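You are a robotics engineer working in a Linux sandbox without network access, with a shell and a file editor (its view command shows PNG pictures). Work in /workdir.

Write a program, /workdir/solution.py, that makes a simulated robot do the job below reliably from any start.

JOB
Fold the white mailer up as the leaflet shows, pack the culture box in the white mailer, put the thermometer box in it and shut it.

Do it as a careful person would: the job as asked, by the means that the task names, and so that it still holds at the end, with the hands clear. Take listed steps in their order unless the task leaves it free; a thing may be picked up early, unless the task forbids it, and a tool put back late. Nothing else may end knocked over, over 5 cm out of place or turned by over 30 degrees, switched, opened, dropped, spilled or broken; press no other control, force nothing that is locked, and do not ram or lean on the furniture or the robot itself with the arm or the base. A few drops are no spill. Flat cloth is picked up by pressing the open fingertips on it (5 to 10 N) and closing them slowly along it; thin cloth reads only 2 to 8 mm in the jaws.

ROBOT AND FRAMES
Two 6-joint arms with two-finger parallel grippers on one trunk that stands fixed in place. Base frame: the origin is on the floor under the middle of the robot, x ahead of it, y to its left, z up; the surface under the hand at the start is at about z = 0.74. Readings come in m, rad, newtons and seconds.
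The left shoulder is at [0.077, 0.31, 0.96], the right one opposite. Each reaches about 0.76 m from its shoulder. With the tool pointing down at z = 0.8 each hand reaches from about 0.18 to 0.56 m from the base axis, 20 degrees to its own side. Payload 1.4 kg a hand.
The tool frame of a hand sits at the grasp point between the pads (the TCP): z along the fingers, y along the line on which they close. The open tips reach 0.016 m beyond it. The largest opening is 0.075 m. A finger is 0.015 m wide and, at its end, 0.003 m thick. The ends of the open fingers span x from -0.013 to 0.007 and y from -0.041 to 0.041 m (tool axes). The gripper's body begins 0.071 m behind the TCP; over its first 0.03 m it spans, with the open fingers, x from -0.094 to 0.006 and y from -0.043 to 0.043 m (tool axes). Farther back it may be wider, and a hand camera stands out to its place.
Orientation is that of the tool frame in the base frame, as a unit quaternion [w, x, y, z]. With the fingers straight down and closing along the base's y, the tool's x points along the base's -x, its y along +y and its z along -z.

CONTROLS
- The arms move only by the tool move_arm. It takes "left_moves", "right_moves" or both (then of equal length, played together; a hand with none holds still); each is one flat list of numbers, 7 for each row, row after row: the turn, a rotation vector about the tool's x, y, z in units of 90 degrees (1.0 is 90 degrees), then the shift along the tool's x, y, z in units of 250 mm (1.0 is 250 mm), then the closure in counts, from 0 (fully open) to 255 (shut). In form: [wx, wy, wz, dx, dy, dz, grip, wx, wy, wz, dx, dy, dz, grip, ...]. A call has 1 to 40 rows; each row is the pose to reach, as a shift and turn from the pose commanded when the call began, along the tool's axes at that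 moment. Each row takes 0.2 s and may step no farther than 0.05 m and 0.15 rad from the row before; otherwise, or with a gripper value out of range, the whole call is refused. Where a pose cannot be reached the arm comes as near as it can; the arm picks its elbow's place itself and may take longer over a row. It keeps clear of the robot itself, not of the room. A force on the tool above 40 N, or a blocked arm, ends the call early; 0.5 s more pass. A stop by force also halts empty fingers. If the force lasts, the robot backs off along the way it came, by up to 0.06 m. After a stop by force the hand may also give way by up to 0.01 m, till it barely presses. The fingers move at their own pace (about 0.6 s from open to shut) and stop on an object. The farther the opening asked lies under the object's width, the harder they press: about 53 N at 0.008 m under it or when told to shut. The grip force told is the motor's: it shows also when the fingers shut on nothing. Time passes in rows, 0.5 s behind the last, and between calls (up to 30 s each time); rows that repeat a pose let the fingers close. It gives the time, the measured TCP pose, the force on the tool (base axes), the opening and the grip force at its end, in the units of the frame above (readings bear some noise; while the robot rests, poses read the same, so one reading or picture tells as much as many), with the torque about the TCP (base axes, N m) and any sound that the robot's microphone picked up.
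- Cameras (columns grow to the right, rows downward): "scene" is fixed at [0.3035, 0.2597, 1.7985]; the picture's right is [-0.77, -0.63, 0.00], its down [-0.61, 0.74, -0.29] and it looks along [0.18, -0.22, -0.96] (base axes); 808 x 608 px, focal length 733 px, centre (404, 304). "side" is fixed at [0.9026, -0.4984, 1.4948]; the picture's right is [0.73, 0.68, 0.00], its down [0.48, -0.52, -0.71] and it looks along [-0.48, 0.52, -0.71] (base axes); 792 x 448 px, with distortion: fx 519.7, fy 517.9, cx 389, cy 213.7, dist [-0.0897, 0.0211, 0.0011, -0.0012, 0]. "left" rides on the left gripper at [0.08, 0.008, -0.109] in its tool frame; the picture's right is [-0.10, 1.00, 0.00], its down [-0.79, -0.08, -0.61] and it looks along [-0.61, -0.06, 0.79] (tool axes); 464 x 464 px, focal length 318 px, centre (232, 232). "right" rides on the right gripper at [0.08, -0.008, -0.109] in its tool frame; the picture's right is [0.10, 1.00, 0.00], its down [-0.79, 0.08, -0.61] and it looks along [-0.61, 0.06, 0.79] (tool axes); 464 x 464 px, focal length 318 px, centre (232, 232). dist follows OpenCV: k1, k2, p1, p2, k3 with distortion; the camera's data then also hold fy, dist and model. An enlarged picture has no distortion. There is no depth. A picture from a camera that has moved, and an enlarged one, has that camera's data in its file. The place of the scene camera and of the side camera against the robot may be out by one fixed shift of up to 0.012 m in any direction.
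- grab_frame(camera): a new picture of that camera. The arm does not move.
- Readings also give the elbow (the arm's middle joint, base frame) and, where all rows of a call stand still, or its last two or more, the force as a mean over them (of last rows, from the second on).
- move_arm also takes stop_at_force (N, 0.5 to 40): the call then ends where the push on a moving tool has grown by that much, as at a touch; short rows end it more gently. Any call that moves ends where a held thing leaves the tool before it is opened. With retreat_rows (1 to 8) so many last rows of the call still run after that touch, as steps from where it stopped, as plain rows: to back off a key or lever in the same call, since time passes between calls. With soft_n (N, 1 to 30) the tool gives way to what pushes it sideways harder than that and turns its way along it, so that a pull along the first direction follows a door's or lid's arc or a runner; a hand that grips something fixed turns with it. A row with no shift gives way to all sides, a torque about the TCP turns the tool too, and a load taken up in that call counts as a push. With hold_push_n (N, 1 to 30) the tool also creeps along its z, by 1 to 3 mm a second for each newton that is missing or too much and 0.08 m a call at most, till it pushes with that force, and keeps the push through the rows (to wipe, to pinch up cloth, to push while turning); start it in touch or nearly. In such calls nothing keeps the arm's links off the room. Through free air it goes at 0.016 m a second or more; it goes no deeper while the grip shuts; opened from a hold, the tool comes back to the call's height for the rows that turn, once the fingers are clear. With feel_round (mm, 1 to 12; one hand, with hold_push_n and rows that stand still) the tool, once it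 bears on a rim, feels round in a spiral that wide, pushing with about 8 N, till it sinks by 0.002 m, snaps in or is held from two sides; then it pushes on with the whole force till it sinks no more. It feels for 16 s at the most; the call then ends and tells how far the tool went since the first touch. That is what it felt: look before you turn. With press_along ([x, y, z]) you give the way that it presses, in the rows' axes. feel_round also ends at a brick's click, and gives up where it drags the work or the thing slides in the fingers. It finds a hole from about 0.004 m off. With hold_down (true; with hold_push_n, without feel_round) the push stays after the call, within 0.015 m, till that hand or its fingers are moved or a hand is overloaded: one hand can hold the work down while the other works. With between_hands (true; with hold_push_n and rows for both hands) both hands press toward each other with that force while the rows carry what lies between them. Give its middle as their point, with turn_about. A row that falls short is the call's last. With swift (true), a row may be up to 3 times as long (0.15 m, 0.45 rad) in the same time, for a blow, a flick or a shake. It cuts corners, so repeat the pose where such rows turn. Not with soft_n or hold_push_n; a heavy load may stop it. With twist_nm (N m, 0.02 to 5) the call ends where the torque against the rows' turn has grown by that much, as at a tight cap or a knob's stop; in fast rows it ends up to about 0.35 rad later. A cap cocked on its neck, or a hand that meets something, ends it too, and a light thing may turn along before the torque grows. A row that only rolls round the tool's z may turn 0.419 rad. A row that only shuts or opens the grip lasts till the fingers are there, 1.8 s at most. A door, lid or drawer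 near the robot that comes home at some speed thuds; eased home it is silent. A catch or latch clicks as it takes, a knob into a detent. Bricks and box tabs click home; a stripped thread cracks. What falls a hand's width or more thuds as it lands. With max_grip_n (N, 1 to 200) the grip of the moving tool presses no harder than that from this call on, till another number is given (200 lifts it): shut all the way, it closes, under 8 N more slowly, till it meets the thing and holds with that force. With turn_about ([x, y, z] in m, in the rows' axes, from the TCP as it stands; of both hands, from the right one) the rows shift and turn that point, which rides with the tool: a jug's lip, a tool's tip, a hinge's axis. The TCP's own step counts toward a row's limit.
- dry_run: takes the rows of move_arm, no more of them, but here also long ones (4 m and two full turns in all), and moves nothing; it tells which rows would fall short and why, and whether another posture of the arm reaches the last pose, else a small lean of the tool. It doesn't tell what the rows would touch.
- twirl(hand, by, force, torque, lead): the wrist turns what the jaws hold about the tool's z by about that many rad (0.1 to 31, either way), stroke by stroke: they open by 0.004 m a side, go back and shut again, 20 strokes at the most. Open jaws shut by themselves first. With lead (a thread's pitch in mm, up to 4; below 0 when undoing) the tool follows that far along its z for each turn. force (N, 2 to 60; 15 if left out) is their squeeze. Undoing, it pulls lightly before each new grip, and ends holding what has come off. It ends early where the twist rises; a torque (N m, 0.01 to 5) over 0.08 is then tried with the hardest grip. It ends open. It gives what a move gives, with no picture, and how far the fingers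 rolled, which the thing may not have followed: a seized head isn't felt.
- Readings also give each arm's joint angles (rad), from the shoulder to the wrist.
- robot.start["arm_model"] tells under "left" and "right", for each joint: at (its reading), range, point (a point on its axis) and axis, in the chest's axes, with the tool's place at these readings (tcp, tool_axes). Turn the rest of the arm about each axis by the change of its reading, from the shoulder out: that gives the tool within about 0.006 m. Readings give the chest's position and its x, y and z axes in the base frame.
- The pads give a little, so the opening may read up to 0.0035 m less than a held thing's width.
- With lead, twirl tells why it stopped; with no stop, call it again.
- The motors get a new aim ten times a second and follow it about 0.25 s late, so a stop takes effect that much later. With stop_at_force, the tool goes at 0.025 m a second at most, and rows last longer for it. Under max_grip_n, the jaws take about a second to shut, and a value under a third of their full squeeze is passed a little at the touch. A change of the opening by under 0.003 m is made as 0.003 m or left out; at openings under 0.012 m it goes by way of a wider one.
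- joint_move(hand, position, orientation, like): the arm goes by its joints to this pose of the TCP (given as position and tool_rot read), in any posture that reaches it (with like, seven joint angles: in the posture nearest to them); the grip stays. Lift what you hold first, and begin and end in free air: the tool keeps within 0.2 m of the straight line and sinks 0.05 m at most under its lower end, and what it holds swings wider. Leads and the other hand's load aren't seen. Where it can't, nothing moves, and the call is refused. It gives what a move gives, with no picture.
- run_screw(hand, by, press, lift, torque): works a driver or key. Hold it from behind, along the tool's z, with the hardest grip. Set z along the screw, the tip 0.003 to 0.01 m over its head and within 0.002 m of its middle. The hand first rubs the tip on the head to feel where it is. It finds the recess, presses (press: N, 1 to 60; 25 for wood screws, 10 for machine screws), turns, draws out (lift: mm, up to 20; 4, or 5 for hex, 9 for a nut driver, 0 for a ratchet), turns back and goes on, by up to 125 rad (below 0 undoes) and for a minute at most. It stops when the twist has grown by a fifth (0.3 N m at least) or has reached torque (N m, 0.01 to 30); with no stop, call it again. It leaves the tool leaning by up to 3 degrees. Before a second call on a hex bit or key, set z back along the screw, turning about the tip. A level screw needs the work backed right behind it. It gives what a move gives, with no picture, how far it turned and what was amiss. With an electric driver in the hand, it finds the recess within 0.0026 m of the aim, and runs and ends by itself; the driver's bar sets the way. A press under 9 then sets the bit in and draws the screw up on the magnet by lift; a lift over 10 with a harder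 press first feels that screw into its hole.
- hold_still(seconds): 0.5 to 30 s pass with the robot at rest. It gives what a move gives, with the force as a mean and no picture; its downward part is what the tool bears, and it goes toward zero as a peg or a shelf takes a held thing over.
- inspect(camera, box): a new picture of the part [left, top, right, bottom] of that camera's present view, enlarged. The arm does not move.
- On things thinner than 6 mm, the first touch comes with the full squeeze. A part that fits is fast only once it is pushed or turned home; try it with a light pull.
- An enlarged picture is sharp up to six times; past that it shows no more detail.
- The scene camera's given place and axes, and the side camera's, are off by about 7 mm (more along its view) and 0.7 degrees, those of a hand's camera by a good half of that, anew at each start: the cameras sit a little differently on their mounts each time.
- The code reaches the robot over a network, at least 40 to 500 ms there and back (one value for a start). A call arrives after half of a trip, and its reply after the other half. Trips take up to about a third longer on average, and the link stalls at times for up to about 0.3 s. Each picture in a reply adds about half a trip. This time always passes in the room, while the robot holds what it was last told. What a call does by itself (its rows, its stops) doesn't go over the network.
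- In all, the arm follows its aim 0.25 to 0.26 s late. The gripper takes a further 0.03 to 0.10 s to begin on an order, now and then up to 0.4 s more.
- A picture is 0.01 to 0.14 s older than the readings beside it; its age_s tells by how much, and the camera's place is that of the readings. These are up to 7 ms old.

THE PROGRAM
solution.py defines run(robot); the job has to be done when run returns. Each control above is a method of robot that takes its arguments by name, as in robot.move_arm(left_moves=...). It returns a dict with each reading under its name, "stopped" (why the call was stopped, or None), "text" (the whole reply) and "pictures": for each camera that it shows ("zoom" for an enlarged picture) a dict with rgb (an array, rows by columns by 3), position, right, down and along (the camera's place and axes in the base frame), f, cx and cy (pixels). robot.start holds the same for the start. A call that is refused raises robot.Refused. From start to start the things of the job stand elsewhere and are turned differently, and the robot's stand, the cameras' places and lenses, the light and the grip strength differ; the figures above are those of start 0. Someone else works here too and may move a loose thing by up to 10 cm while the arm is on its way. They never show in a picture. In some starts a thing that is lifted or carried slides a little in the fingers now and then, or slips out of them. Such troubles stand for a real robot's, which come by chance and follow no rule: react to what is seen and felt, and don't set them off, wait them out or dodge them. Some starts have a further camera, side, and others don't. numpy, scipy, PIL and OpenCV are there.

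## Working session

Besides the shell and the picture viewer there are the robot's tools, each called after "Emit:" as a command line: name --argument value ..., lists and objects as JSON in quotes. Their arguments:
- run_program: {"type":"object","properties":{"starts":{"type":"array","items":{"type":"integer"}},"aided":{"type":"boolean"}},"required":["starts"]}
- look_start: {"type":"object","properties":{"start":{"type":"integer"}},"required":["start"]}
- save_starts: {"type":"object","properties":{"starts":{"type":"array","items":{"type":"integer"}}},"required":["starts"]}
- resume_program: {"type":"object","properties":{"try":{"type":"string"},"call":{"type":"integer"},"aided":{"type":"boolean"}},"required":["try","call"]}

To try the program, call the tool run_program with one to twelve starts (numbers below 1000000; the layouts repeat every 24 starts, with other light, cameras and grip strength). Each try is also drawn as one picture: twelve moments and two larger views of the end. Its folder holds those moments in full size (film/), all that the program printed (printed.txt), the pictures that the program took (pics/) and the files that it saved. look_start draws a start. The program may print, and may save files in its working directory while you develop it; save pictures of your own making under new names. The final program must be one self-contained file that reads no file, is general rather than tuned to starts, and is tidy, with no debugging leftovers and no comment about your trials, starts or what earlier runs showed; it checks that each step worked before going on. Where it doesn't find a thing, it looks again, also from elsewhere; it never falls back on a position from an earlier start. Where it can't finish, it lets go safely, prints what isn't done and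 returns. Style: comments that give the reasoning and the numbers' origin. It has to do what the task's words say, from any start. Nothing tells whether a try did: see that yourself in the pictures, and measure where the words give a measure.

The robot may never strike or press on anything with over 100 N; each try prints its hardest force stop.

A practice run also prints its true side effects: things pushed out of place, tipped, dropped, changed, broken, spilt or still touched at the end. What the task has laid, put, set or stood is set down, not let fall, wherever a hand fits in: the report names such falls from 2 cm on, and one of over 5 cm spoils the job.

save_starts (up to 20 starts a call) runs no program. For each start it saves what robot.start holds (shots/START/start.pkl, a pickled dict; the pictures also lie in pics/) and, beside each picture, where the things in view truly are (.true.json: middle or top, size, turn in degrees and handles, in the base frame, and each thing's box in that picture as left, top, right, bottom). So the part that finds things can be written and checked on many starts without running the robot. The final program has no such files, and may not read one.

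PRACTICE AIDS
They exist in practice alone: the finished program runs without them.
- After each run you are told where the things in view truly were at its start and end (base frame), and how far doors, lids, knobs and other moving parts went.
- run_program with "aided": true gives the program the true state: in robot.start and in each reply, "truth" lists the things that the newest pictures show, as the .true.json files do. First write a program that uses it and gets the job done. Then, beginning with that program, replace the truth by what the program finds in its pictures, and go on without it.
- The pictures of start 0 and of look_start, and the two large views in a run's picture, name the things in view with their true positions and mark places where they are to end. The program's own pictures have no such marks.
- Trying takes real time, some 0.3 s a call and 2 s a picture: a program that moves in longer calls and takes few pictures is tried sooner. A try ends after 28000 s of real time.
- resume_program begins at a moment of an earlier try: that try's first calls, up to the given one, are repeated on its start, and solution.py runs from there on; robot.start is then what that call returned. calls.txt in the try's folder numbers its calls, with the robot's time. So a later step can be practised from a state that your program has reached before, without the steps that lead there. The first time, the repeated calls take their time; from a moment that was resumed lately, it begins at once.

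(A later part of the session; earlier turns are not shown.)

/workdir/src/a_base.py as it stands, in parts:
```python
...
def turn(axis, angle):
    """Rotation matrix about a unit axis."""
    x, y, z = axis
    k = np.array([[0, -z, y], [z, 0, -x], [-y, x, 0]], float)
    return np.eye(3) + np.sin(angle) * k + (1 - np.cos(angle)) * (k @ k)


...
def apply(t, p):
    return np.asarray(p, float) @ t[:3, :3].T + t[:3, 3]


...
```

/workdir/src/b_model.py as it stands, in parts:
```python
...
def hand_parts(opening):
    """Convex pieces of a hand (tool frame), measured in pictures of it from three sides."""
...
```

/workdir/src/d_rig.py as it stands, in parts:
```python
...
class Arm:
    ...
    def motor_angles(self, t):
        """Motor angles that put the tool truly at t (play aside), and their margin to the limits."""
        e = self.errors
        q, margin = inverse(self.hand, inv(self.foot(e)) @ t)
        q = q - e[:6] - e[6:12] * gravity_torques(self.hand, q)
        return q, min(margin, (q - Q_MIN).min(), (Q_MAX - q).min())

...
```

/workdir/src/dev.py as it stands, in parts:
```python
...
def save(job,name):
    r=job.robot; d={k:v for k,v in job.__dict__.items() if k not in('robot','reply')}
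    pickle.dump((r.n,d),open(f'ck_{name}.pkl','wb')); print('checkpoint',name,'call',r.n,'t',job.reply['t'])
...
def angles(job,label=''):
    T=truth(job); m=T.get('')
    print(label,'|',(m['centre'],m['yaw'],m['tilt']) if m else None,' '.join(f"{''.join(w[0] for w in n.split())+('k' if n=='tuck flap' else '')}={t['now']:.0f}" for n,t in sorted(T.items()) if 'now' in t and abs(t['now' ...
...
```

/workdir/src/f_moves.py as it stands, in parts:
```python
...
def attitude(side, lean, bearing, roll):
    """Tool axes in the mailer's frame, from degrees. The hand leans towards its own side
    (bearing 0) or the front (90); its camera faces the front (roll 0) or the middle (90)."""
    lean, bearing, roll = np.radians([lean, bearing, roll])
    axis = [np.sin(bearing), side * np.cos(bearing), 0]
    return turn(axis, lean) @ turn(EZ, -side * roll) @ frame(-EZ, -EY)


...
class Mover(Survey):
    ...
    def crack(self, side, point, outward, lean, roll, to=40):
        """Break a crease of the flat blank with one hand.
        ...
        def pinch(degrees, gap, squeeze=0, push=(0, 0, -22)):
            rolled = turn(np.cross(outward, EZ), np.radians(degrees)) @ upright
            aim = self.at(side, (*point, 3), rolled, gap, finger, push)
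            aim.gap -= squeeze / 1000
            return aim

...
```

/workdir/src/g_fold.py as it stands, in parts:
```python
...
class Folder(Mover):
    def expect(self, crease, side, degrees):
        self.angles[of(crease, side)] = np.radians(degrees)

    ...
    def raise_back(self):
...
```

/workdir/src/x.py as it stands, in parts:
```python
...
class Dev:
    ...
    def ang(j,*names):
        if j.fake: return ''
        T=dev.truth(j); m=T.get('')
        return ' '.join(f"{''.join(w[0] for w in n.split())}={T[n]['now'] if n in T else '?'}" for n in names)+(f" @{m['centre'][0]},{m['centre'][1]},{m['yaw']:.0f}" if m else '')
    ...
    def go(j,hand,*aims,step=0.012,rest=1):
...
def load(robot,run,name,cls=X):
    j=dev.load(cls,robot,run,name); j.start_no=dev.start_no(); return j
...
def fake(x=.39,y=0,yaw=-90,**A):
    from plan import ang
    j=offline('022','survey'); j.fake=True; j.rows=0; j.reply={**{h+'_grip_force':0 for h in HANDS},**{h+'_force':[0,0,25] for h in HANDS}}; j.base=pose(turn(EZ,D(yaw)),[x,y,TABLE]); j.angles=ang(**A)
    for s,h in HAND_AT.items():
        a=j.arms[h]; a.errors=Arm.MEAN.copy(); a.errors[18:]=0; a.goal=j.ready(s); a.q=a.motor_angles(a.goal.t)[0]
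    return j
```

```bash
cd /workdir && cat solution.py; echo ------; cat src/f_moves.py src/g_fold.py src/x.py src/dev.py src/plan.py src/clear.py sn.py; cat /tmp/p2.py
```

```text
import sys; sys.path.insert(0,'/workdir/src')
from x import *
def run(robot):
    j=load(robot,'028','front'); j.watch=('back wall','lid','right lid wing'); j.cams=('scene','right')
    rep=j.rep
    def rep2(h,label,y=None): rep(h,label,y); j.snap(label,('right','side'),centre=apply(j.base,[.117,.1,0]),r=.1)
    j.rep=rep2
    j.crack(1, (117, 52), (0, 1), 0, 75, 35)
------
from e_survey import *


# ------------------------------------------------------ moves at the mailer
# Places are given in mm in the mailer's frame and for its right half (x > 0), which
# the right hand serves; with side = -1 they are mirrored for the left hand.
HAND_AT = {1: "right", -1: "left"}
PRESS = (0, 0, -20)


def attitude(side, lean, bearing, roll):
    """Tool axes in the mailer's frame, from degrees. The hand leans towards its own side
    (bearing 0) or the front (90); its camera faces the front (roll 0) or the middle (90)."""
    lean, bearing, roll = np.radians([lean, bearing, roll])
    axis = [np.sin(bearing), side * np.cos(bearing), 0]
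    return turn(axis, lean) @ turn(EZ, -side * roll) @ frame(-EZ, -EY)


def of(panel, side):
    """The name of a panel on one side."""
    return panel if panel in PANELS else (panel, side)


class Mover(Survey):
    def at(self, side, point, posture, gap=0, finger=0, push=(0, 0, 0)):
        """An aim with a fingertip at point. finger 0 is the middle between the tips, 1 the
        finger that is nearer the mailer's middle at roll 0, and -1 the other."""
        mirror = np.array([side, 1, 1])
        r = attitude(side, *posture) if np.ndim(posture) == 1 else posture
        y = side * finger * 0.522 * gap / 1000
        tip = mirror * np.asarray(point, float) / 1000
        return Aim(self.base @ pose(r, tip - r @ [0, y, TIP_Z]), gap / 1000, self.base[:3, :3] @ (mirror * push), y)

    def arc(self, side, panel, crease, keys, finger=0):
        """Aims that keep a fingertip behind a panel while a crease folds.

        Each key is (angle, place, posture, opening, push), with place and push as they would be
        in the flat blank; a push of one number is square to the panel.
        """
        keys = np.array([np.hstack([*key[:4], key[4] * (1 if np.ndim(key[4]) else EZ)]) for key in keys], float)
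        mirror, aims = np.array([side, 1, 1]), []
        for a, b in zip(keys, keys[1:]):
            n = int(abs(b[0] - a[0]) / 8) + 1
            for k in (a + (b - a) * i / n for i in range(bool(aims), n + 1)):
                angles = {**self.angles, of(crease, side): np.radians(k[0])}
                t = panel_poses(np.eye(4), angles)[of(panel, side)]
                aims.append(self.at(side, 1000 * mirror * apply(t, mirror * k[1:4] / 1000), k[4:7], k[7], finger,
                                    mirror * (t[:3, :3] @ (mirror * k[8:]))))
                aims[-1].angles, aims[-1].axes = angles, self.base[:3, :3] @ t[:3, :3]
        return aims

    def sweep(self, side, aims, most=6):
        """Push along an arc. The arm gives 5 mm for each newton, so after every few aims the
        push is corrected, by most newtons at most, for what the fingertip lags behind."""
        hand, extra = HAND_AT[side], np.zeros(3)
        for k in list(range(0, len(aims), 2)) + [len(aims) - 1]:
            self.go(hand, *[aim.pushing(aim.push + aim.axes @ extra) for aim in aims[k:k + 2]])
            axes = aims[k:k + 2][-1].axes
            self.trace(hand, axes)
            extra += 0.6 * axes.T @ self.arms[hand].shortfall()
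            extra *= min(1, most / (np.linalg.norm(extra) + 1e-9))

    def ready(self, side):
        """Where a hand waits: beside the mailer, clear of all its flaps."""
        return self.at(side, (260, -50, 150), (15, 30, -40))

    def travel(self, side, *aims):
        """Through free air by way of these aims."""
        hand, path = HAND_AT[side], []
        for aim in aims:
            path += self.swing(hand, aim, path[-1] if path else None)
        self.follow(0, **{hand: path})

    def backed(self, aim, by):
        """An aim drawn back along its fingers."""
        return aim.shifted(-by / 1000 * aim.t[:3, 2])

    def hold(self, side, point, posture, height=70, gap=0):
        """Press a flat panel to the table."""
        aim = self.at(side, point, posture, gap)
        self.travel(side, self.backed(aim, height))
        self.go(HAND_AT[side], self.backed(aim, 12), step=0.02, rest=0)
        self.go(HAND_AT[side], aim, aim.pushing(PRESS), step=0.007)
        # A call is stopped at 40 N; short of that, the harder the better.
        push = 20 + np.clip(32 - self.reply[HAND_AT[side] + "_force"][2], -8, 15)
        self.go(HAND_AT[side], aim.pushing(-push * EZ))

    def leave(self, side, height=70):
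        """Draw a hand back along its fingers and take it aside."""
        hand = HAND_AT[side]
        aim = self.arms[hand].goal.pushing(0)
        self.go(hand, aim, self.backed(aim, height), step=0.02, rest=0)
        self.travel(side, self.ready(side))

    def crack(self, side, point, outward, lean, roll, to=40):
        """Break a crease of the flat blank with one hand.

        Nothing fits under flat board. So one fingertip presses at point, just inside the
        crease, and the other closes on the flap's edge. The hand then rolls about the first
        tip, and the second pad lifts the edge by friction.
        """
        hand = HAND_AT[side]
        outward = np.array([side * outward[0], outward[1], 0])
        upright = attitude(side, lean, 90 * abs(outward[0]), roll)
        finger = -side * np.sign(upright[:, 1] @ outward)

        def pinch(degrees, gap, squeeze=0, push=(0, 0, -22)):
            rolled = turn(np.cross(outward, EZ), np.radians(degrees)) @ upright
            aim = self.at(side, (*point, 3), rolled, gap, finger, push)
            aim.gap -= squeeze / 1000
            return aim

        # Rolled by -3.5 degrees, the outer tip is down on the table, 3 mm under the inner one.
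        start = pinch(-3.5, 75).pushing(0)
        self.travel(side, start.shifted(0.07 * EZ))
        self.go(hand, start.shifted(0.01 * EZ), step=0.02, rest=2)
        self.go(hand, start, pinch(-3.5, 75), step=0.005)
        # The edge takes about 2.5 N to lift and the inner tip slips at 11 N (friction is 0.5).
        self.grip_limit = 9
        self.go(hand, pinch(-3.5, 69, 12), rest=4)
        self.rep(hand, "pinched")
        gap = 1000 * self.arms[hand].opening
        try:
            # The edge comes 3 mm nearer to the inner tip as it rises.
            self.go(hand, pinch(-3.5, gap, 12), pinch(to, gap - 3, 12), step=0.008)
            self.rep(hand, "rolled "+self.ang("front wall","back wall"))
        except Slipped:
            pass
        self.grip_limit = 200
        self.go(hand, pinch(to, 75), pinch(to, 75).pushing(0), pinch(to / 2, 75).shifted(0.04 * EZ),
                start.shifted(0.08 * EZ), step=0.016, rest=0)
from f_moves import *


class Folder(Mover):
    def expect(self, crease, side, degrees):
        self.angles[of(crease, side)] = np.radians(degrees)

    def raise_front(self):
        self.crack(1, (70, -51), (0, -1), 18, -90, 42)
        self.expect("front", 1, 20)
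        self.look("front cracked")
        self.travel(1, self.ready(1))
        self.hold(-1, (35, 28, 3), (35, -5, 0))
        rest = np.degrees(self.angles["front"])
        low, high = (26, 40, -90), (24, 35, -90)
        keys = [(rest, (55, -135, -17), low, 75, 0), (rest + 2, (55, -115, -11), low, 75, (0, 2, 0.5)),
                (35, (55, -107, -14), low, 75, (0, 2, 2)), (55, (55, -106, -7), low, 75, (0, 1, 3.5)),
                (75, (55, -112, -1), low, 75, 4.5), (100, (55, -113, -2), high, 75, 5), (130, (55, -113, -2), high, 75, 5),
                (143, (55, -113, -1), high, 75, 7)]
        aims = self.arc(1, "front", "front", keys, 1)
        self.travel(1, aims[0].shifted(0.05 * EZ))
        self.go("right", aims[0])
        self.sweep(1, aims)
        self.look("front over")
        keys = [keys[-1], (130, (55, -113, -1), high, 75, 2), (90, (55, -113, -4), high, 75, 0),
                (75, (55, -150, -8), high, 75, 0)]
        self.go("right", *self.arc(1, "front", "front", keys, 1), step=0.02, rest=0)
        self.expect("front", 1, 86)
        self.leave(1, 20)
        self.leave(-1)
        self.look("front up")

    def raise_back(self):
        self.crack(1, (117, 52), (0, 1), 0, 75, 35)
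        self.expect("back", 1, 15)
        self.travel(1, self.ready(1))
        self.look("back cracked")
        self.hold(-1, (40, -8, 3), (20, 0, -90))
        rest = np.degrees(self.angles["back"])
        keys = [(rest, (170, 192, -21), (58, 15, 0), 0, 0), (rest + 4, (118, 190, -22), (68, 15, 0), 0, 0.5),
                (35, (90, 185, -14), (76, 15, 15), 0, 1.2), (55, (82, 170, -9), (78, 3, 35), 0, 1.6),
                (75, (80, 160, -6), (72, -7, 55), 0, 2), (90, (76, 156, -5), (68, -12, 60), 0, 2.2)]
        aims = self.arc(1, "back", "back", keys)
        self.travel(1, aims[0].shifted(0.06 * EZ))
        self.go("right", aims[0])
        self.sweep(1, aims, 3)
        self.look("back 90")
        slack = (38, (88, 183, -14), (76, 13, 18), 0, 0)
        self.go("right", *self.arc(1, "back", "back", keys[:2:-1] + [slack]), step=0.02)
        self.expect("back", 1, 45)
        self.look("back slack")
        self.go("left", self.arms["left"].goal.pushing((0, 0, 0)), self.at(-1, (85, -8, 60), (20, 0, -90)), step=0.02, rest=0)
        self.hold(-1, (160, -15, 3), (30, 20, 60), 50)
        keys = [slack] + keys[3:] + [(115, (72, 150, -5), (50, -30, 60), 0, 2.6), (135, (72, 148, -5), (40, -30, 60), 0, 3),
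                                     (145, (72, 145, -5), (40, -30, 60), 0, 4)]
        self.sweep(1, self.arc(1, "back", "back", keys), 3)
        self.look("back over")
        keys = [keys[-1], keys[-3], (95, (76, 150, -6), (62, -15, 60), 0, 0), (86, (110, 150, -10), (60, -3, 50), 0, 0),
                (82, (180, 150, -14), (50, 15, 30), 0, 0)]
        self.go("right", *self.arc(1, "back", "back", keys), step=0.02, rest=0)
        self.expect("back", 1, 82)
        self.leave(1, 30)
        self.leave(-1)
        self.look("back up")
"""experiment helpers (M frame in mm)"""
from g_fold import *
import dev, clear
D=np.radians
NAME={'front':'front wall','back':'back wall','lid':'lid','tuck':'tuck flap'}
for s_,w_ in ((1,'right'),(-1,'left')):
    NAME.update({('outer',s_):w_+' outer wall',('top',s_):w_+' wall top',('inner',s_):w_+' inner wall',('front ear',s_):w_+' front ear',('back ear',s_):w_+' back ear',('wing',s_):w_+' lid wing'})
class Dev:
    cams=('scene',); fake=False
    def where(j,h,y=None): a=j.arms[h]; return apply(inv(j.base)@a.true_pose(),[0,a.goal.y if y is None else y,TIP_Z])*1000
    def rep(j,h,label,y=None): j.fake or print(label,h[0],j.where(h,y),'miss',j.where(h,y)-apply(inv(j.base),j.arms[h].goal.tip())*1000,'F',j.base[:3,:3].T@np.array(j.reply[h+'_force']),'w',round(j.reply[h+'_gripper_width']*1000,1),j.reply[h+'_grip_force'])
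    def snap(j,label,cams=('side',),**k): dev.snap(j,label,cams=cams,**k)
    def refind(j):
        pic=j.scene_picture(apply(j.base,RIM),40); j.base,s=place_blank(pic,j.base,(40,30,20,12,6,3,3)); print('base',j.base[:2,3]*1000,np.degrees(np.arctan2(j.base[1,0],j.base[0,0])).round(1),round(s,2))
    watch=()
    def trace(j,h,axes):
        if j.fake or not j.watch: return
        a=j.arms[h]; print('   ',j.ang(*j.watch),'push',axes.T@a.goal.push,'miss',1000*axes.T@(apply(a.true_pose(),[0,a.goal.y,TIP_Z])-a.goal.tip()),'F',-axes.T@j.reply[h+'_force'])
    def true_angles(j):
        T=dev.truth(j); return {k:D(T[n]['now']) for k,n in NAME.items() if n in T and 'now' in T[n]}
    def look(j,label=''):
        if j.fake: print('--',label); return
        j.snap(label,j.cams,r=.25); j.angles.update(j.true_angles())
        for h in HANDS:
            if np.linalg.norm(j.arms[h].goal.push)>0: j.rep(h,'    ')
    def ang(j,*names):
        if j.fake: return ''
        T=dev.truth(j); m=T.get('')
        return ' '.join(f"{''.join(w[0] for w in n.split())}={T[n]['now'] if n in T else '?'}" for n in names)+(f" @{m['centre'][0]},{m['centre'][1]},{m['yaw']:.0f}" if m else '')
    def follow(j,rest=1,**paths):
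        n=max(len(p) for p in paths.values()); worst=(9,); near={}; reach=(9,)
        for k in list(range(0,n,1 if j.fake else 3))+[n-1]:
            a={h:(paths[h][min(k,len(paths[h])-1)] if h in paths else j.arms[h].goal) for h in HANDS}
            worst=min(worst,clear.hands(j.arms['left'],a['left'].t,a['left'].gap,j.arms['right'],a['right'].t,a['right'].gap)+(k,))
            for h in paths:
                worst=min(worst,clear.trunk(j.arms[h],a[h].t,a[h].gap)+(k,)); reach=min(reach,(j.arms[h].motor_angles(a[h].t)[1],h,k))
            if j.fake:
                A=next((x.angles for x in a.values() if hasattr(x,'angles')),j.angles)
                for h in HANDS:
                    if h in paths or A is not j.angles:
                        for name,(d,part) in clear.mailer(a[h].t,a[h].gap,j.base,A,True).items():
                            key=h[0]+':'+clear.nm(name)
                            if d<near.get(key,(.005,))[0]: near[key]=(d,part,k)
        who=j.robot.n+1 if not j.fake else __import__('sys')._getframe(2).f_code.co_name+str(__import__('sys')._getframe(2).f_lineno)
        if worst[0]<0.005: print('!! clearance',round(worst[0]*1000),worst[1:],'of',n,'call',who)
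        if reach[0]<0.05: print('!! reach',round(reach[0],2),reach[1:],'of',n,'call',who)
        if not j.fake: return super().follow(rest,**paths)
        if near: print('   ',who,n,' '.join(f'{k}={v[0]*1000:.0f}({v[1]}@{v[2]})' for k,v in near.items()))
        j.rows+=n+rest+3
        for h,p in paths.items():
            arm=j.arms[h]; arm.goal=p[-1].towards(p[-1],0); arm.q=arm.motor_angles(arm.goal.t)[0]; arm.opening=max(arm.goal.gap,abs(arm.goal.y)/.522)
            j.reply[h+'_grip_force']=10 if .001<arm.goal.gap<.066 else 0
    def go(j,hand,*aims,step=0.012,rest=1):
        path=[]; last=j.arms[hand].goal
        for b in aims:
            seg=through(last,[b],step); last=b
            if hasattr(b,'angles'):
                for i,x in enumerate(seg):
                    A=path[-1].angles if i==0 and path and hasattr(path[-1],'angles') else (A if i else b.angles)
                    x.angles={k:A.get(k,0)+(v-A.get(k,0))*(i+1)/len(seg) for k,v in b.angles.items()}
            path+=seg
        j.follow(rest,**{hand:path})
class X(Dev,Folder): pass
def load(robot,run,name,cls=X):
    j=dev.load(cls,robot,run,name); j.start_no=dev.start_no(); return j
def offline(run,name,cls=X):
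    import pickle,glob
    n,d=pickle.load(open(glob.glob(f'/workdir/runs/{run}*/ck_{name}.pkl')[0],'rb')); j=cls.__new__(cls); j.__dict__.update(d); return j
def fake(x=.39,y=0,yaw=-90,**A):
    from plan import ang
    j=offline('022','survey'); j.fake=True; j.rows=0; j.reply={**{h+'_grip_force':0 for h in HANDS},**{h+'_force':[0,0,25] for h in HANDS}}; j.base=pose(turn(EZ,D(yaw)),[x,y,TABLE]); j.angles=ang(**A)
    for s,h in HAND_AT.items():
        a=j.arms[h]; a.errors=Arm.MEAN.copy(); a.errors[18:]=0; a.goal=j.ready(s); a.q=a.motor_angles(a.goal.t)[0]
    return j
"""Development harness: counts calls, checkpoints, truth logging, labelled snapshots."""
import pickle, os, glob, re, numpy as np, cv2
np.set_printoptions(precision=1,suppress=True,linewidth=200)
class Proxy:
    def __init__(s,robot,n=0): s._r=robot; s.n=n; s.start=robot.start; s.Refused=robot.Refused; s.last=robot.start; s.npic=0
    def __getattr__(s,k):
        f=getattr(s._r,k)
        def call(**a):
            s.n+=1; r=f(**a); s.last=r
            if r.get('stopped'): print('call',s.n,'STOPPED',r['stopped'])
            extra=[l for l in r['text'].split('\n') if not re.match(r'(t:|stops so far|stopped in|(left|right) joints allow|(left|right)_[a-z_ ]+:|chest|taken|[\d.]+ times)',l)]
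            if extra: print('call',s.n,'TEXT',extra)
            return r
        return call
def save(job,name):
    r=job.robot; d={k:v for k,v in job.__dict__.items() if k not in('robot','reply')}
    pickle.dump((r.n,d),open(f'ck_{name}.pkl','wb')); print('checkpoint',name,'call',r.n,'t',job.reply['t'])
def load(cls,robot,run,name):
    n,d=pickle.load(open(glob.glob(f'/workdir/runs/{run}*/ck_{name}.pkl')[0],'rb'))
    job=cls.__new__(cls); job.__dict__.update(d); job.robot=Proxy(robot,n); job.reply=robot.start
    return job
def truth(job):
    return {t['name'].replace('white mailer','').strip():t for t in job.robot.last.get('truth',[]) or []}
def angles(job,label=''):
    T=truth(job); m=T.get('')
    print(label,'|',(m['centre'],m['yaw'],m['tilt']) if m else None,' '.join(f"{''.join(w[0] for w in n.split())+('k' if n=='tuck flap' else '')}={t['now']:.0f}" for n,t in sorted(T.items()) if 'now' in t and abs(t['now'])>0.6))
def snap(job,label,centre=None,r=0.2,cams=('side',)):
    from c_see import Picture, apply, box_corners
    c=job.base[:3,3]+[0,0,0.04] if centre is None else np.array(centre)
    for cam in cams:
        if cam in('left','right'): im=job.robot.grab_frame(camera=cam)['pictures'][cam]['rgb']
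        else:
            if cam=='side': d=pickle.load(open(f"/workdir/shots/{job.start_no}/start.pkl",'rb'))['pictures']['side']; p=Picture(d)
            else: p=job.scene
            u=p.project(c); k=r*p.f/np.linalg.norm(p.pose[:3,3]-c); h,w=p.hidden.shape
            b=[max(0,u[0]-k),max(0,u[1]-k*h/w),min(w,u[0]+k),min(h,u[1]+k*h/w)]
            im=job.robot.inspect(camera=cam,box=[int(v) for v in b])['pictures']['zoom']['rgb']
        im=im[...,::-1].copy(); cv2.putText(im,label,(8,30),0,1,(0,255,255),2)
        job.robot.npic+=1; cv2.imwrite(f'snap_{job.robot.npic:03d}.jpg',im)
    angles(job,label)
def start_no(): return int(re.search(r'start(\d+)',os.getcwd()).group(1))
"""dev: search hand orientations for the most room (mailer frame, mm)"""
from x import *
J=offline('022','survey')
for a in J.arms.values(): a.errors=Arm.MEAN.copy(); a.errors[18:]=0
def base(x,y=0,yaw=-90): return pose(turn(EZ,D(yaw)),[x,y,TABLE])
def orient(lean,bearing,roll,s=1):
    """hand leaning by lean towards bearing (0 own side, 90 front); camera from the front (0) round to the middle (90)"""
    b=D(bearing)
    return turn([np.sin(b),s*np.cos(b),0],D(lean))@turn(EZ,-s*D(roll))@frame(-EZ,-EY)
def tool(B,p,r,gap=0,finger=0): return B@pose(r,np.array(p,float)/1000-r@[0,finger*.522*gap,TIP_Z])
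def ang(**k):
    m={'f':'front','b':'back','l':'lid','k':'tuck'}; n={'fe':'front ear','be':'back ear','o':'outer','t':'top','i':'inner','w':'wing'}; out={}
    for key,v in k.items():
        if key in m: out[m[key]]=D(v)
        else:
            for s in ([1] if key[-1]=='R' else [-1] if key[-1]=='L' else [1,-1]): out[n[key.rstrip('RL')],s]=D(v)
    return out
def room(t,gap,B,A,skip=(),free=0.0):
    """least distance to the panels, leaving out the last 'free' m of the fingers for the panels in skip"""
    pts,idx,_=clear.shape(round(gap*1000)); w=apply(t,pts); best=(9,'','')
    for n,P in panel_poses(B,A).items():
        q=apply(inv(P),w); H=clear.HULL[n]; d2=(q[:,:2]@H[:,:2].T+H[:,2]).max(1); dz=np.abs(q[:,2]-0.0015)-0.0015
        d=np.where((d2>0)&(dz>0),np.hypot(d2,dz),np.maximum(d2,dz))
        if n in skip or abs(P[2,2])>.999 and P[2,3]<TABLE+.001: d=np.where(d>0,d*np.maximum(1,free/(.004+.25*(TIP_Z-pts[:,2]))),d) if n in skip else d+np.maximum(0,free-0.3*(TIP_Z-pts[:,2]))
        i=d.argmin(); best=min(best,(d[i],clear.nm(n),clear.PN[idx[i]]))
        if not(abs(P[2,2])>.999 and P[2,3]<TABLE+.001):
            d=clear.to_hand(apply(P,clear.RIMS[n]),t,gap)
            if n in skip: d=np.where(d>0,d*3+.005,d)
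            i,k=np.unravel_index(d.argmin(),d.shape); best=min(best,(d[i,k],clear.nm(n),clear.PN[k]))
    return best
def score(s,p,o,states,gap=0,finger=0,others=(),skip=(),xs=(.335,.40),floor=-9,cap=.025):
    h='right' if s>0 else 'left'; arm=J.arms[h]; r=orient(*o,s); res=[]
    for x in xs:
        m=arm.motor_angles(tool(base(x),p,r,gap,finger))[1]; res.append((m*.1,f'reach{x}'))
    if min(res)[0]<floor: return min(res)
    B=base(xs[0]); t=tool(B,p,r,gap,finger)
    pts=clear.shape(round(gap*1000))[0]; res.append(((apply(t,pts)[:,2]-TABLE+np.maximum(0,.03-.3*(TIP_Z-pts[:,2]))).min(),'table'))
    if min(res)[0]<floor: return min(res)
    c=clear.trunk(arm,t,gap); res.append((c[0],f'trunk{c[1:]}'))
    for A in states:
        if min(res)[0]<floor: return min(res)
        c=room(t,gap,B,A,skip,.03); res.append((c[0],f'{c[1:]}'))
    for (p2,o2,g2,f2) in others:
        for x in xs:
            if min(res)[0]<floor: return min(res)
            B=base(x); c=clear.hands(arm,tool(B,p,r,gap,finger),gap,J.arms['left' if s>0 else 'right'],tool(B,p2,orient(*o2,-s),g2,f2),g2); res.append((c[0],f'hands{c[1:]}'))
    return min(res)
def search(s,p,states,leans=range(10,81,10),fwds=range(-60,121,15),rolls=range(-150,181,30),top=6,**k):
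    out=[]
    for o in [(a,b,c) for a in leans for b in fwds for c in rolls]:
        floor=sorted(v[0] for v in out)[-top] if len(out)>=top else -.02
        v=score(s,p,o,states,floor=floor,**k)
        if v[0]>=floor: out.append((v[0],o,v[1]))
    for v in sorted(out,reverse=True)[:top]: print(f'  {v[0]*1000:.0f}',v[1],v[2])

def behind(name,A,p): return apply(panel_poses(np.eye(4),A)[name],np.array(p)/1000)*1000

def chain(s,keys,leans,fwds,rolls,w=.00006,cap=.015,**k):
    """best sequence of orientations: keys = [(tip, states, kwargs)]"""
    O=[(a,b,c) for a in leans for b in fwds for c in rolls]; R=np.array([orient(*o,s) for o in O])
    dist=np.degrees(np.arccos(np.clip((np.einsum('aij,bij->ab',R,R)-1)/2,-1,1)))
    cost=np.zeros(len(O)); back=[]; S=[]
    for p,states,kw in keys:
        sc=[score(s,p,o,states,floor=-.004,**{**k,**kw}) for o in O]; S.append(sc)
        c=np.array([(cap-min(cap,v[0]))**2/cap*(1 if v[0]>0 else 5) for v in sc])
        m=cost[:,None]+w*dist**2/20; back.append(m.argmin(0)); cost=m.min(0)+c
    i=cost.argmin(); out=[]
    for n in range(len(keys)-1,-1,-1): out.append((keys[n][0],O[i],S[n][i])); i=back[n][i]
    for p,o,v in out[::-1]: print('  ',np.round(p),o,f'{v[0]*1000:.0f}',v[1])
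"""dev: clearances between hands, arms, mailer panels, table (metres)"""
from d_rig import *
from scipy.spatial import ConvexHull
import functools
def _edges(p,step):
    h=ConvexHull(p); pts=[p]
    es={tuple(sorted((a,b))) for s in h.simplices for a,b in ((s[0],s[1]),(s[1],s[2]),(s[0],s[2]))}
    for a,b in es:
        n=int(np.linalg.norm(p[a]-p[b])/step)
        if n: pts.append(p[a]+(p[b]-p[a])*(np.arange(1,n+1)/(n+1))[:,None])
    return np.concatenate(pts),np.unique(h.equations.round(6),axis=0)
@functools.lru_cache(None)
def shape(mm):
    parts=hand_parts(mm/1000*1.044); out=[_edges(p,0.003 if i in(0,4) else 0.006 if i<8 else 0.012) for i,p in enumerate(parts)]
    pts=np.concatenate([o[0] for o in out]); idx=np.concatenate([[i]*len(o[0]) for i,o in enumerate(out)])
    n=max(len(o[1]) for o in out); pl=np.array([np.concatenate([o[1]]+[o[1][:1]]*(n-len(o[1]))) for o in out])
    return pts,idx,pl
PN=['f+tip','f+1','f+2','f+3','f-tip','f-1','f-2','f-3','rail','cyl','j5','stalk','cam']
def to_hand(pts,t,opening):
    pl=shape(round(opening*1000))[2]; q=apply(inv(t),pts)
    d=(q@pl.reshape(-1,4)[:,:3].T+pl.reshape(-1,4)[:,3]).reshape(len(q),*pl.shape[:2]).max(2)
    return d  # points x parts
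from scipy.optimize import nnls
LB={'fore':(2,(.10,.325),(-.04,.04),(1.25,1.318)),'j4':(3,(.29,.365),(-.04,.04),(1.245,1.318)),'j5':(3,(.35,.413),(-.035,.035),(1.175,1.252)),'grip':(4,(.295,.355),(-.03,.03),(1.13,1.245))}
def pieces(arm,t,opening):
    h=arm.hand; q=arm.motor_angles(t)[0]+arm.errors[:6]; points,axes=LINES[h]; T=arm.foot(arm.errors); F=[]
    for i in range(5): T=T@about(points[i],axes[i],q[i]-Q_REF[i]); F.append(T@pose(None,[0,.3*SIDE[h],0]))
    d={n:apply(F[v[0]],box_corners(*v[1:])) for n,v in LB.items()}
    d.update({n:apply(t,p) for n,p in zip(PN,hand_parts(opening*1.044)) if n!='j5'}); return d
def cdist(P,Q):
    M=(P[:,None]-Q[None]).reshape(-1,3); w,_=nnls(np.vstack([M.T,np.full(len(M),10.)]),[0,0,0,10.]); return np.linalg.norm(M.T@w)
def between(pa,pb,cap=0.06):
    na,nb=list(pa),list(pb); A,B=np.array([pa[n] for n in na]),np.array([pb[n] for n in nb])
    ca,cb=A.mean(1),B.mean(1); u=cb[None]-ca[:,None]; u/=np.linalg.norm(u,axis=2,keepdims=True)
    low=np.einsum('jpk,ijk->ijp',B,u).min(2)-np.einsum('ipk,ijk->ijp',A,u).max(2)
    best=(cap,'','')
    for k in np.argsort(low,None):
        i,j=divmod(k,len(nb))
        if low[i,j]-0.008>=best[0] or best[0]<=1e-5: break
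        d=cdist(A[i],B[j])-(0.008 if na[i] in LB or nb[j] in LB else 0)
        best=min(best,(d,na[i],nb[j]))
    return best
def hands(a,ta,oa,b,tb,ob): return between(pieces(a,ta,oa),pieces(b,tb,ob))
def trunk(arm,t,opening):
    """clearance to the shoulder plate (x<0.135, z .82...90) and to the own upper arm"""
    P=pieces(arm,t,opening); P.pop('fore'); h=arm.hand
    q=arm.motor_angles(t)[0]; points,axes=LINES[h]; T=about(points[0],axes[0],q[0])@about(points[1],axes[1],q[1])@pose(None,[0,.3*SIDE[h],0])
    return between(P,{'plate':box_corners((-.2,.135),(-.45,.45),(.81,.905)),'upper':apply(T,box_corners((.045,.115),(-.04,.04),(.92,1.2)))})
def _hull(o):
    return ConvexHull(o).equations
HULL={n:_hull(p[3]) for n,p in PANELS.items()}
RIMS={n:np.c_[along_outline(p[3],0.003)[0],np.full(len(along_outline(p[3],0.003)[0]),0.0015)] if n[0]!='top' else np.array([[np.sign(n[1])*.1696,y,.0015] for y in np.linspace(-.058,.058,30)]) for n,p in PANELS.items()}
def mailer(t,opening,base,angles,notips=False):
    """{panel:(distance,part)}"""
    pts,idx,_=shape(round(opening*1000)); w=apply(t,pts); out={}
    for n,P in panel_poses(base,angles).items():
        q=apply(inv(P),w); d2=(q[:,:2]@HULL[n][:,:2].T+HULL[n][:,2]).max(1); dz=np.abs(q[:,2]-0.0015)-0.0015
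        d=np.where((d2>0)&(dz>0),np.hypot(d2,dz),np.maximum(d2,dz))
        flat=P[2,2]>.999 and P[2,3]<TABLE+.001
        if notips and flat: continue
        i=d.argmin(); out[n]=(d[i],PN[idx[i]])
        if notips and d[i]<.01:
            d=to_hand(apply(P,RIMS[n]),t,opening); i,k=np.unravel_index(d.argmin(),d.shape); out[n]=min(out[n],(d[i,k],PN[k]))
    if notips:
        d=w[:,2]-TABLE+np.where(pts[:,2]>-.005,.01,0); i=d.argmin(); out['table']=(d[i],PN[idx[i]])
    return out
def nm(n): return n if isinstance(n,str) else n[0]+'+-'[n[1]<0]
def near(t,opening,base,angles,lim=0.006):
    return ' '.join(f"{nm(n)}:{d*1000:.0f}({p})" for n,(d,p) in mailer(t,opening,base,angles).items() if d<lim)
import sys,glob,cv2,os
from mont import mont
run=sorted(glob.glob('/workdir/runs/*'))[-1] if len(sys.argv)<2 or sys.argv[1]=='-' else glob.glob(f'/workdir/runs/{sys.argv[1]}*')[0]
fs=sorted(glob.glob(run+'/snap_*.jpg'))
if len(sys.argv)>2 and sys.argv[2]!=':': fs=eval('fs['+sys.argv[2]+']') if ':' in sys.argv[2] else [fs[int(i)] for i in sys.argv[2].split(',')]
cols=int(sys.argv[3]) if len(sys.argv)>3 else (4 if len(fs)>9 else 3 if len(fs)>4 else 2)
if os.path.exists('/workdir/v/a.png'): os.remove('/workdir/v/a.png')
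print(run,len(fs))
if fs: cv2.imwrite('/workdir/v/a.png',mont([cv2.imread(f) for f in fs],cols,1600//cols))
import sys; sys.path.insert(0,'/workdir/src')
from x import *
for x in (.335,.40):
    print('=====',x); j=fake(x); j.raise_front(); j.raise_back()
```

View /workdir/start0/pics/000_scene.png

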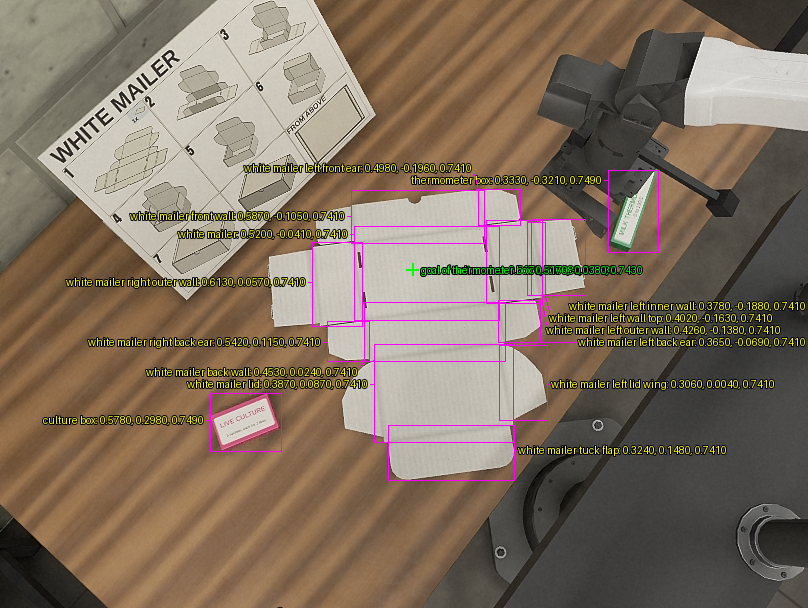

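```bash
cd /workdir && ls v runs | head -120; cat shots/12/pics/000_scene.true.json | head -c 3500
```

```text
runs:
003_start0
004_start0
005_start0
006_start0
007_start0
008_start0
009_start12
010_start12
011_start12
012_start12
013_start12
014_start12
015_start12
016_start12
017_start12
018_start12
019_start12
020_start12
021_start12
022_start12
023_start12
024_start12
025_start12
026_start12
027_start12
028_start12
029_start12
030_start12
031_start12

v:
a.png
b.png
c.png
cal.pkl
m0.png
m1.png
rect.png
{"time_s": 0.0, "things": [{"name": "white mailer", "centre": [0.395, 0.006, 0.741], "size": [0.206, 0.123, 0.003], "yaw": -90.0, "tilt": 0, "foot_top_z": [0.74, 0.743], "box": [307, 336, 454, 484]}, {"name": "culture box", "centre": [0.415, 0.313, 0.749], "size": [0.085, 0.052, 0.018], "yaw": 2.0, "tilt": 0, "foot_top_z": [0.74, 0.758], "box": [227, 541, 235, 552]}, {"name": "white mailer inside", "top": [0.399, 0.006, 0.743], "size": [0.162, 0.096], "yaw": -90.0}, {"name": "thermometer box", "centre": [0.505, -0.293, 0.749], "size": [0.14, 0.032, 0.018], "yaw": -89.0, "tilt": 0, "foot_top_z": [0.74, 0.758], "box": [450, 200, 530, 270]}, {"name": "white mailer right front ear", "centre": [0.304, -0.122, 0.741], "handles": [[0.308, -0.144, 0.741]], "moves": "turns", "axis": [-1.0, 0.0, 0.0], "pivot": [0.302, -0.095, 0.741], "now": -0.0, "shut_open": [90.0, 0.0], "box": [470, 389, 510, 429]}, {"name": "white mailer left inner wall", "centre": [0.395, 0.21, 0.741], "handles": [[0.394, 0.233, 0.741]], "moves": "turns", "axis": [1.0, 0.0, 0.0], "pivot": [0.395, 0.179, 0.741], "now": 0.0, "shut_open": [90.0, 0.0], "box": [252, 460, 317, 538]}, {"name": "white mailer left wall top", "centre": [0.395, 0.175, 0.741], "moves": "turns", "axis": [1.0, 0.0, 0.0], "pivot": [0.395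, 0.172, 0.741], "now": 0.0, "shut_open": [90.0, 0.0], "box": [273, 446, 321, 513]}, {"name": "white mailer left outer wall", "centre": [0.395, 0.141, 0.741], "moves": "turns", "axis": [1.0, 0.0, 0.0], "pivot": [0.395, 0.109, 0.741], "now": 0.0, "shut_open": [90.0, 0.0], "box": [272, 417, 356, 512]}, {"name": "white mailer right outer wall", "centre": [0.396, -0.129, 0.741], "moves": "turns", "axis": [-1.0, 0.0, 0.0], "pivot": [0.396, -0.098, 0.741], "now": 0.0, "shut_open": [90.0, 0.0], "box": [417, 338, 475, 393]}, {"name": "white mailer left front ear", "centre": [0.303, 0.133, 0.741], "handles": [[0.307, 0.155, 0.741]], "moves": "turns", "axis": [1.0, 0.0, 0.0], "pivot": [0.301, 0.105, 0.741], "now": -0.0, "shut_open": [90.0, 0.0], "box": [330, 484, 383, 532]}, {"name": "white mailer right wall top", "centre": [0.396, -0.164, 0.741], "moves": "turns", "axis": [-1.0, 0.0, 0.0], "pivot": [0.396, -0.161, 0.741], "now": 0.0, "shut_open": [90.0, 0.0]}, {"name": "white mailer front wall", "centre": [0.303, 0.005, 0.741], "moves": "turns", "axis": [0.0, 1.0, 0.0], "pivot": [0.334, 0.005, 0.741], "now": 0.0, "shut_open": [90.0, 0.0], "box": [358, 404, 489, 517]}, {"name": "white mailer right inner wall", "centre": [0.396, -0.199, 0.741], "handles": [[0.396, -0.222, 0.741]], "moves": "turns", "axis": [-1.0, 0.0, 0.0], "pivot": [0.396, -0.167, 0.741], "now": 0.0, "shut_open": [90.0, 0.0], "box": [474, 286, 489, 296]}, {"name": "white mailer left back ear", "centre": [0.487, 0.133, 0.741], "handles": [[0.482, 0.155, 0.741]], "moves": "turns", "axis": [1.0, 0.0, 0.0], "pivot": [0.489, 0.106, 0.741], "now": 0.0, "shut_open": [90.0, 0.0], "box": [260, 385, 307, 437]}, {"name": "white mailer right back ear", "centre": [0.487, -0.121, 0.741], "handles": [[0.484, -0.143, 0.741]], "moves":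 "turns", "axis": [-1.0, 0.0, 0.0], "pivot": [0.489, -0.094, 0.741], "now": 0.0, "shut_open": [90.0, 0.0], "box": [388, 291, 418, 327]}, {"name": "white mailer back wall", "centre": [0.488, 0.006, 0.741], "moves": "turns", "axis": [0.0, -1.0, 0.0], "pivot": [0.457, 0.006, 0.741], "now": -0.0, "shut_open": [90.0, 0.0], "box": [284, 304, 410, 416]}]}
```

```bash
cd /workdir && python - <<'E'
import re
s=open('src/f_moves.py').read()
s=s.replace("def crack(self, side, point, outward, lean, roll, to=40):","def crack(self, side, point, outward, span, lean, roll, to=40):")
s=s.replace('self.go(hand, pinch(-3.5, 69, 12), rest=4)','self.go(hand, pinch(-3.5, span / 1.044 - 1.5, 12), rest=4)')
s=s.replace('self.ang("front wall","back wall")','self.ang(*self.watch)')
open('src/f_moves.py','w').write(s)
s=open('src/g_fold.py').read()
s=s.replace("self.crack(1, (70, -51), (0, -1), 18, -90, 42)","self.crack(1, (70, -51), (0, -1), 73.7, 18, -90, 42)")
s=s.replace("""        self.crack(1, (117, 52), (0, 1), 0, 75, 35)
        self.expect("back", 1, 15)
""","""        self.crack(1, (79, 194), (1, 0), 67.5, 32, 0, 42)
        self.expect("wing", 1, 20)
""")
s=s.replace("""        rest = np.degrees(self.angles["back"])
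        keys = [(rest, (170, 192, -21), (58, 15, 0), 0, 0), (rest + 4, (118, 190, -22), (68, 15, 0), 0, 0.5),
""","""        keys = [(0, (172, 196, 5), (57, 15, 0), 0, 0), (2, (132, 196, 0), (57, 15, 0), 0, 0), (13, (118, 192, -12), (66, 15, 0), 0, 1),
""")
s=s.replace("keys[:2:-1] + [slack]","keys[:3:-1] + [slack]").replace("[slack] + keys[3:]","[slack] + keys[4:]")
open('src/g_fold.py','w').write(s)
E
cat > /tmp/p2.py <<'E'
import sys; sys.path.insert(0,'/workdir/src')
from x import *
for x in (.335,.40):
    print('=====',x); j=fake(x,f=83); j.raise_back()
E
python /tmp/p2.py
```

```text
===== 0.335
    crack117 11 r:table=5(f-tip@2)
-- back cracked
    sweep57 5 r:wing+=1(f+tip@4)
    sweep57 4 r:wing+=3(f+1@1)
    sweep57 4 r:wing+=-3(f+1@3)
    sweep57 5 r:wing+=-3(f+2@2) r:lid=2(f+tip@4)
    sweep57 6 r:wing+=1(f+tip@3) r:lid=0(f+tip@3)
    sweep57 6 r:lid=-1(f-tip@5) r:wing+=-1(f-tip@5)
    sweep57 5 r:lid=-1(f-tip@3) r:wing+=-1(f-tip@2)
    sweep57 2 r:lid=-0(f-tip@1) r:wing+=1(f-tip@1)
    sweep57 1 r:lid=-0(f-tip@0) r:wing+=1(f-tip@0)
-- back 90
    raise_back48 15 r:lid=-1(f-tip@3) r:wing+=-2(f+2@14)
-- back slack
    sweep57 4 r:lid=2(f+tip@3) r:wing+=-2(f+2@1)
    sweep57 6 r:lid=1(f+tip@5) r:wing+=1(f+tip@5)
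    sweep57 6 r:lid=-1(f-tip@5) r:wing+=-1(f-tip@5)
    sweep57 5 r:lid=-1(f-tip@3) r:wing+=-1(f-tip@2)
    sweep57 4 r:lid=-0(f-tip@1) r:wing+=1(f-tip@1)
    sweep57 4 r:lid=1(f-tip@1)
    sweep57 3 r:lid=2(f-tip@2)
    sweep57 2 r:lid=2(f-tip@1)
    sweep57 2 r:lid=2(f-tip@1)
    sweep57 1 r:lid=2(f-tip@0)
-- back over
    raise_back59 17 r:lid=1(f-tip@7) r:wing+=2(f-tip@8)
-- back up
===== 0.4
    crack117 11 r:table=5(f-tip@2)
!! reach -0.2 ('right', 17) of 18 call crack125
!! reach -0.16 ('right', 0) of 13 call crack130
-- back cracked
    sweep57 5 r:wing+=1(f+tip@4)
    sweep57 4 r:wing+=3(f+1@1)
    sweep57 4 r:wing+=-3(f+1@3)
    sweep57 5 r:wing+=-3(f+2@2) r:lid=2(f+tip@4)
    sweep57 6 r:wing+=1(f+tip@3) r:lid=0(f+tip@3)
    sweep57 6 r:lid=-1(f-tip@5) r:wing+=-1(f-tip@5)
    sweep57 5 r:lid=-1(f-tip@3) r:wing+=-1(f-tip@2)
    sweep57 2 r:lid=-0(f-tip@1) r:wing+=1(f-tip@1)
    sweep57 1 r:lid=-0(f-tip@0) r:wing+=1(f-tip@0)
-- back 90
    raise_back48 15 r:lid=-1(f-tip@3) r:wing+=-2(f+2@14)
-- back slack
    sweep57 4 r:lid=2(f+tip@3) r:wing+=-2(f+2@1)
    sweep57 6 r:lid=1(f+tip@5) r:wing+=1(f+tip@5)
    sweep57 6 r:lid=-1(f-tip@5) r:wing+=-1(f-tip@5)
    sweep57 5 r:lid=-1(f-tip@3) r:wing+=-1(f-tip@2)
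    sweep57 4 r:lid=-0(f-tip@1) r:wing+=1(f-tip@1)
    sweep57 4 r:lid=1(f-tip@1)
    sweep57 3 r:lid=2(f-tip@2)
    sweep57 2 r:lid=2(f-tip@1)
    sweep57 2 r:lid=2(f-tip@1)
    sweep57 1 r:lid=2(f-tip@0)
-- back over
    raise_back59 17 r:lid=1(f-tip@7) r:wing+=2(f-tip@8)
-- back up
```

```bash
cd /workdir && cat > /tmp/p3.py <<'E'
import sys; sys.path.insert(0,'/workdir/src')
from x import *
for x in (.36,.38,.39,.40):
  j=fake(x)
  for lean in (30,35,40):
    row=[]
    for to in (-3.5,25,30,35,42):
        r=turn(np.cross(EX,EZ),np.radians(to))@attitude(1,lean,90,0)
        a=j.at(1,(79,186,3),r,66,1)
        row.append('%.2f/%.0f'%(j.arms['right'].motor_angles(a.t)[1],1000*(min(apply(a.t,p)[:,2].min() for p in hand_parts(.066)[8:])-TABLE)))
    print(x,lean,row)
E
python /tmp/p3.py; ls /tmp/*.py; ls /workdir
```

```text
0.36 30 ['1.04/49', '0.48/54', '0.37/52', '0.25/49', '0.07/41']
0.36 35 ['1.22/36', '0.70/41', '0.59/41', '0.47/40', '0.30/37']
0.36 40 ['1.25/22', '0.86/29', '0.79/29', '0.69/29', '0.54/28']
0.38 30 ['0.86/49', '0.32/54', '0.21/52', '0.10/49', '-0.07/41']
0.38 35 ['1.06/36', '0.54/41', '0.43/41', '0.32/40', '0.16/37']
0.38 40 ['1.19/22', '0.75/29', '0.65/29', '0.55/29', '0.40/28']
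0.39 30 ['0.77/49', '0.24/54', '0.13/52', '0.02/49', '-0.14/41']
0.39 35 ['0.96/36', '0.45/41', '0.35/41', '0.24/40', '0.09/37']
0.39 40 ['1.15/22', '0.67/29', '0.57/29', '0.47/29', '0.33/28']
0.4 30 ['0.67/49', '0.16/54', '0.05/52', '-0.06/49', '-0.22/41']
0.4 35 ['0.87/36', '0.37/41', '0.27/41', '0.17/40', '0.02/37']
0.4 40 ['1.06/22', '0.59/29', '0.49/29', '0.39/29', '0.25/28']
/tmp/p1.py
/tmp/p2.py
/tmp/p3.py
/tmp/t.py
geo0.py
geo1.py
mont.py
pics
runs
shots
sn.py
solution.py
src
start0
v
```

```bash
cd /workdir && sed -i 's/self.crack(1, (79, 194), (1, 0), 67.5, 32, 0, 42)/self.crack(1, (79, 197), (1, 0), 67.5, 37, 0, 42)/' src/g_fold.py && cat > solution.py <<'E'
import sys; sys.path.insert(0,'/workdir/src')
from x import *
def run(robot):
    j=load(robot,'028','front'); j.watch=('back wall','lid','right lid wing'); j.cams=('scene','side')
    j.raise_back()
    dev.save(j,'back')
E
```

```text
(no output)
```

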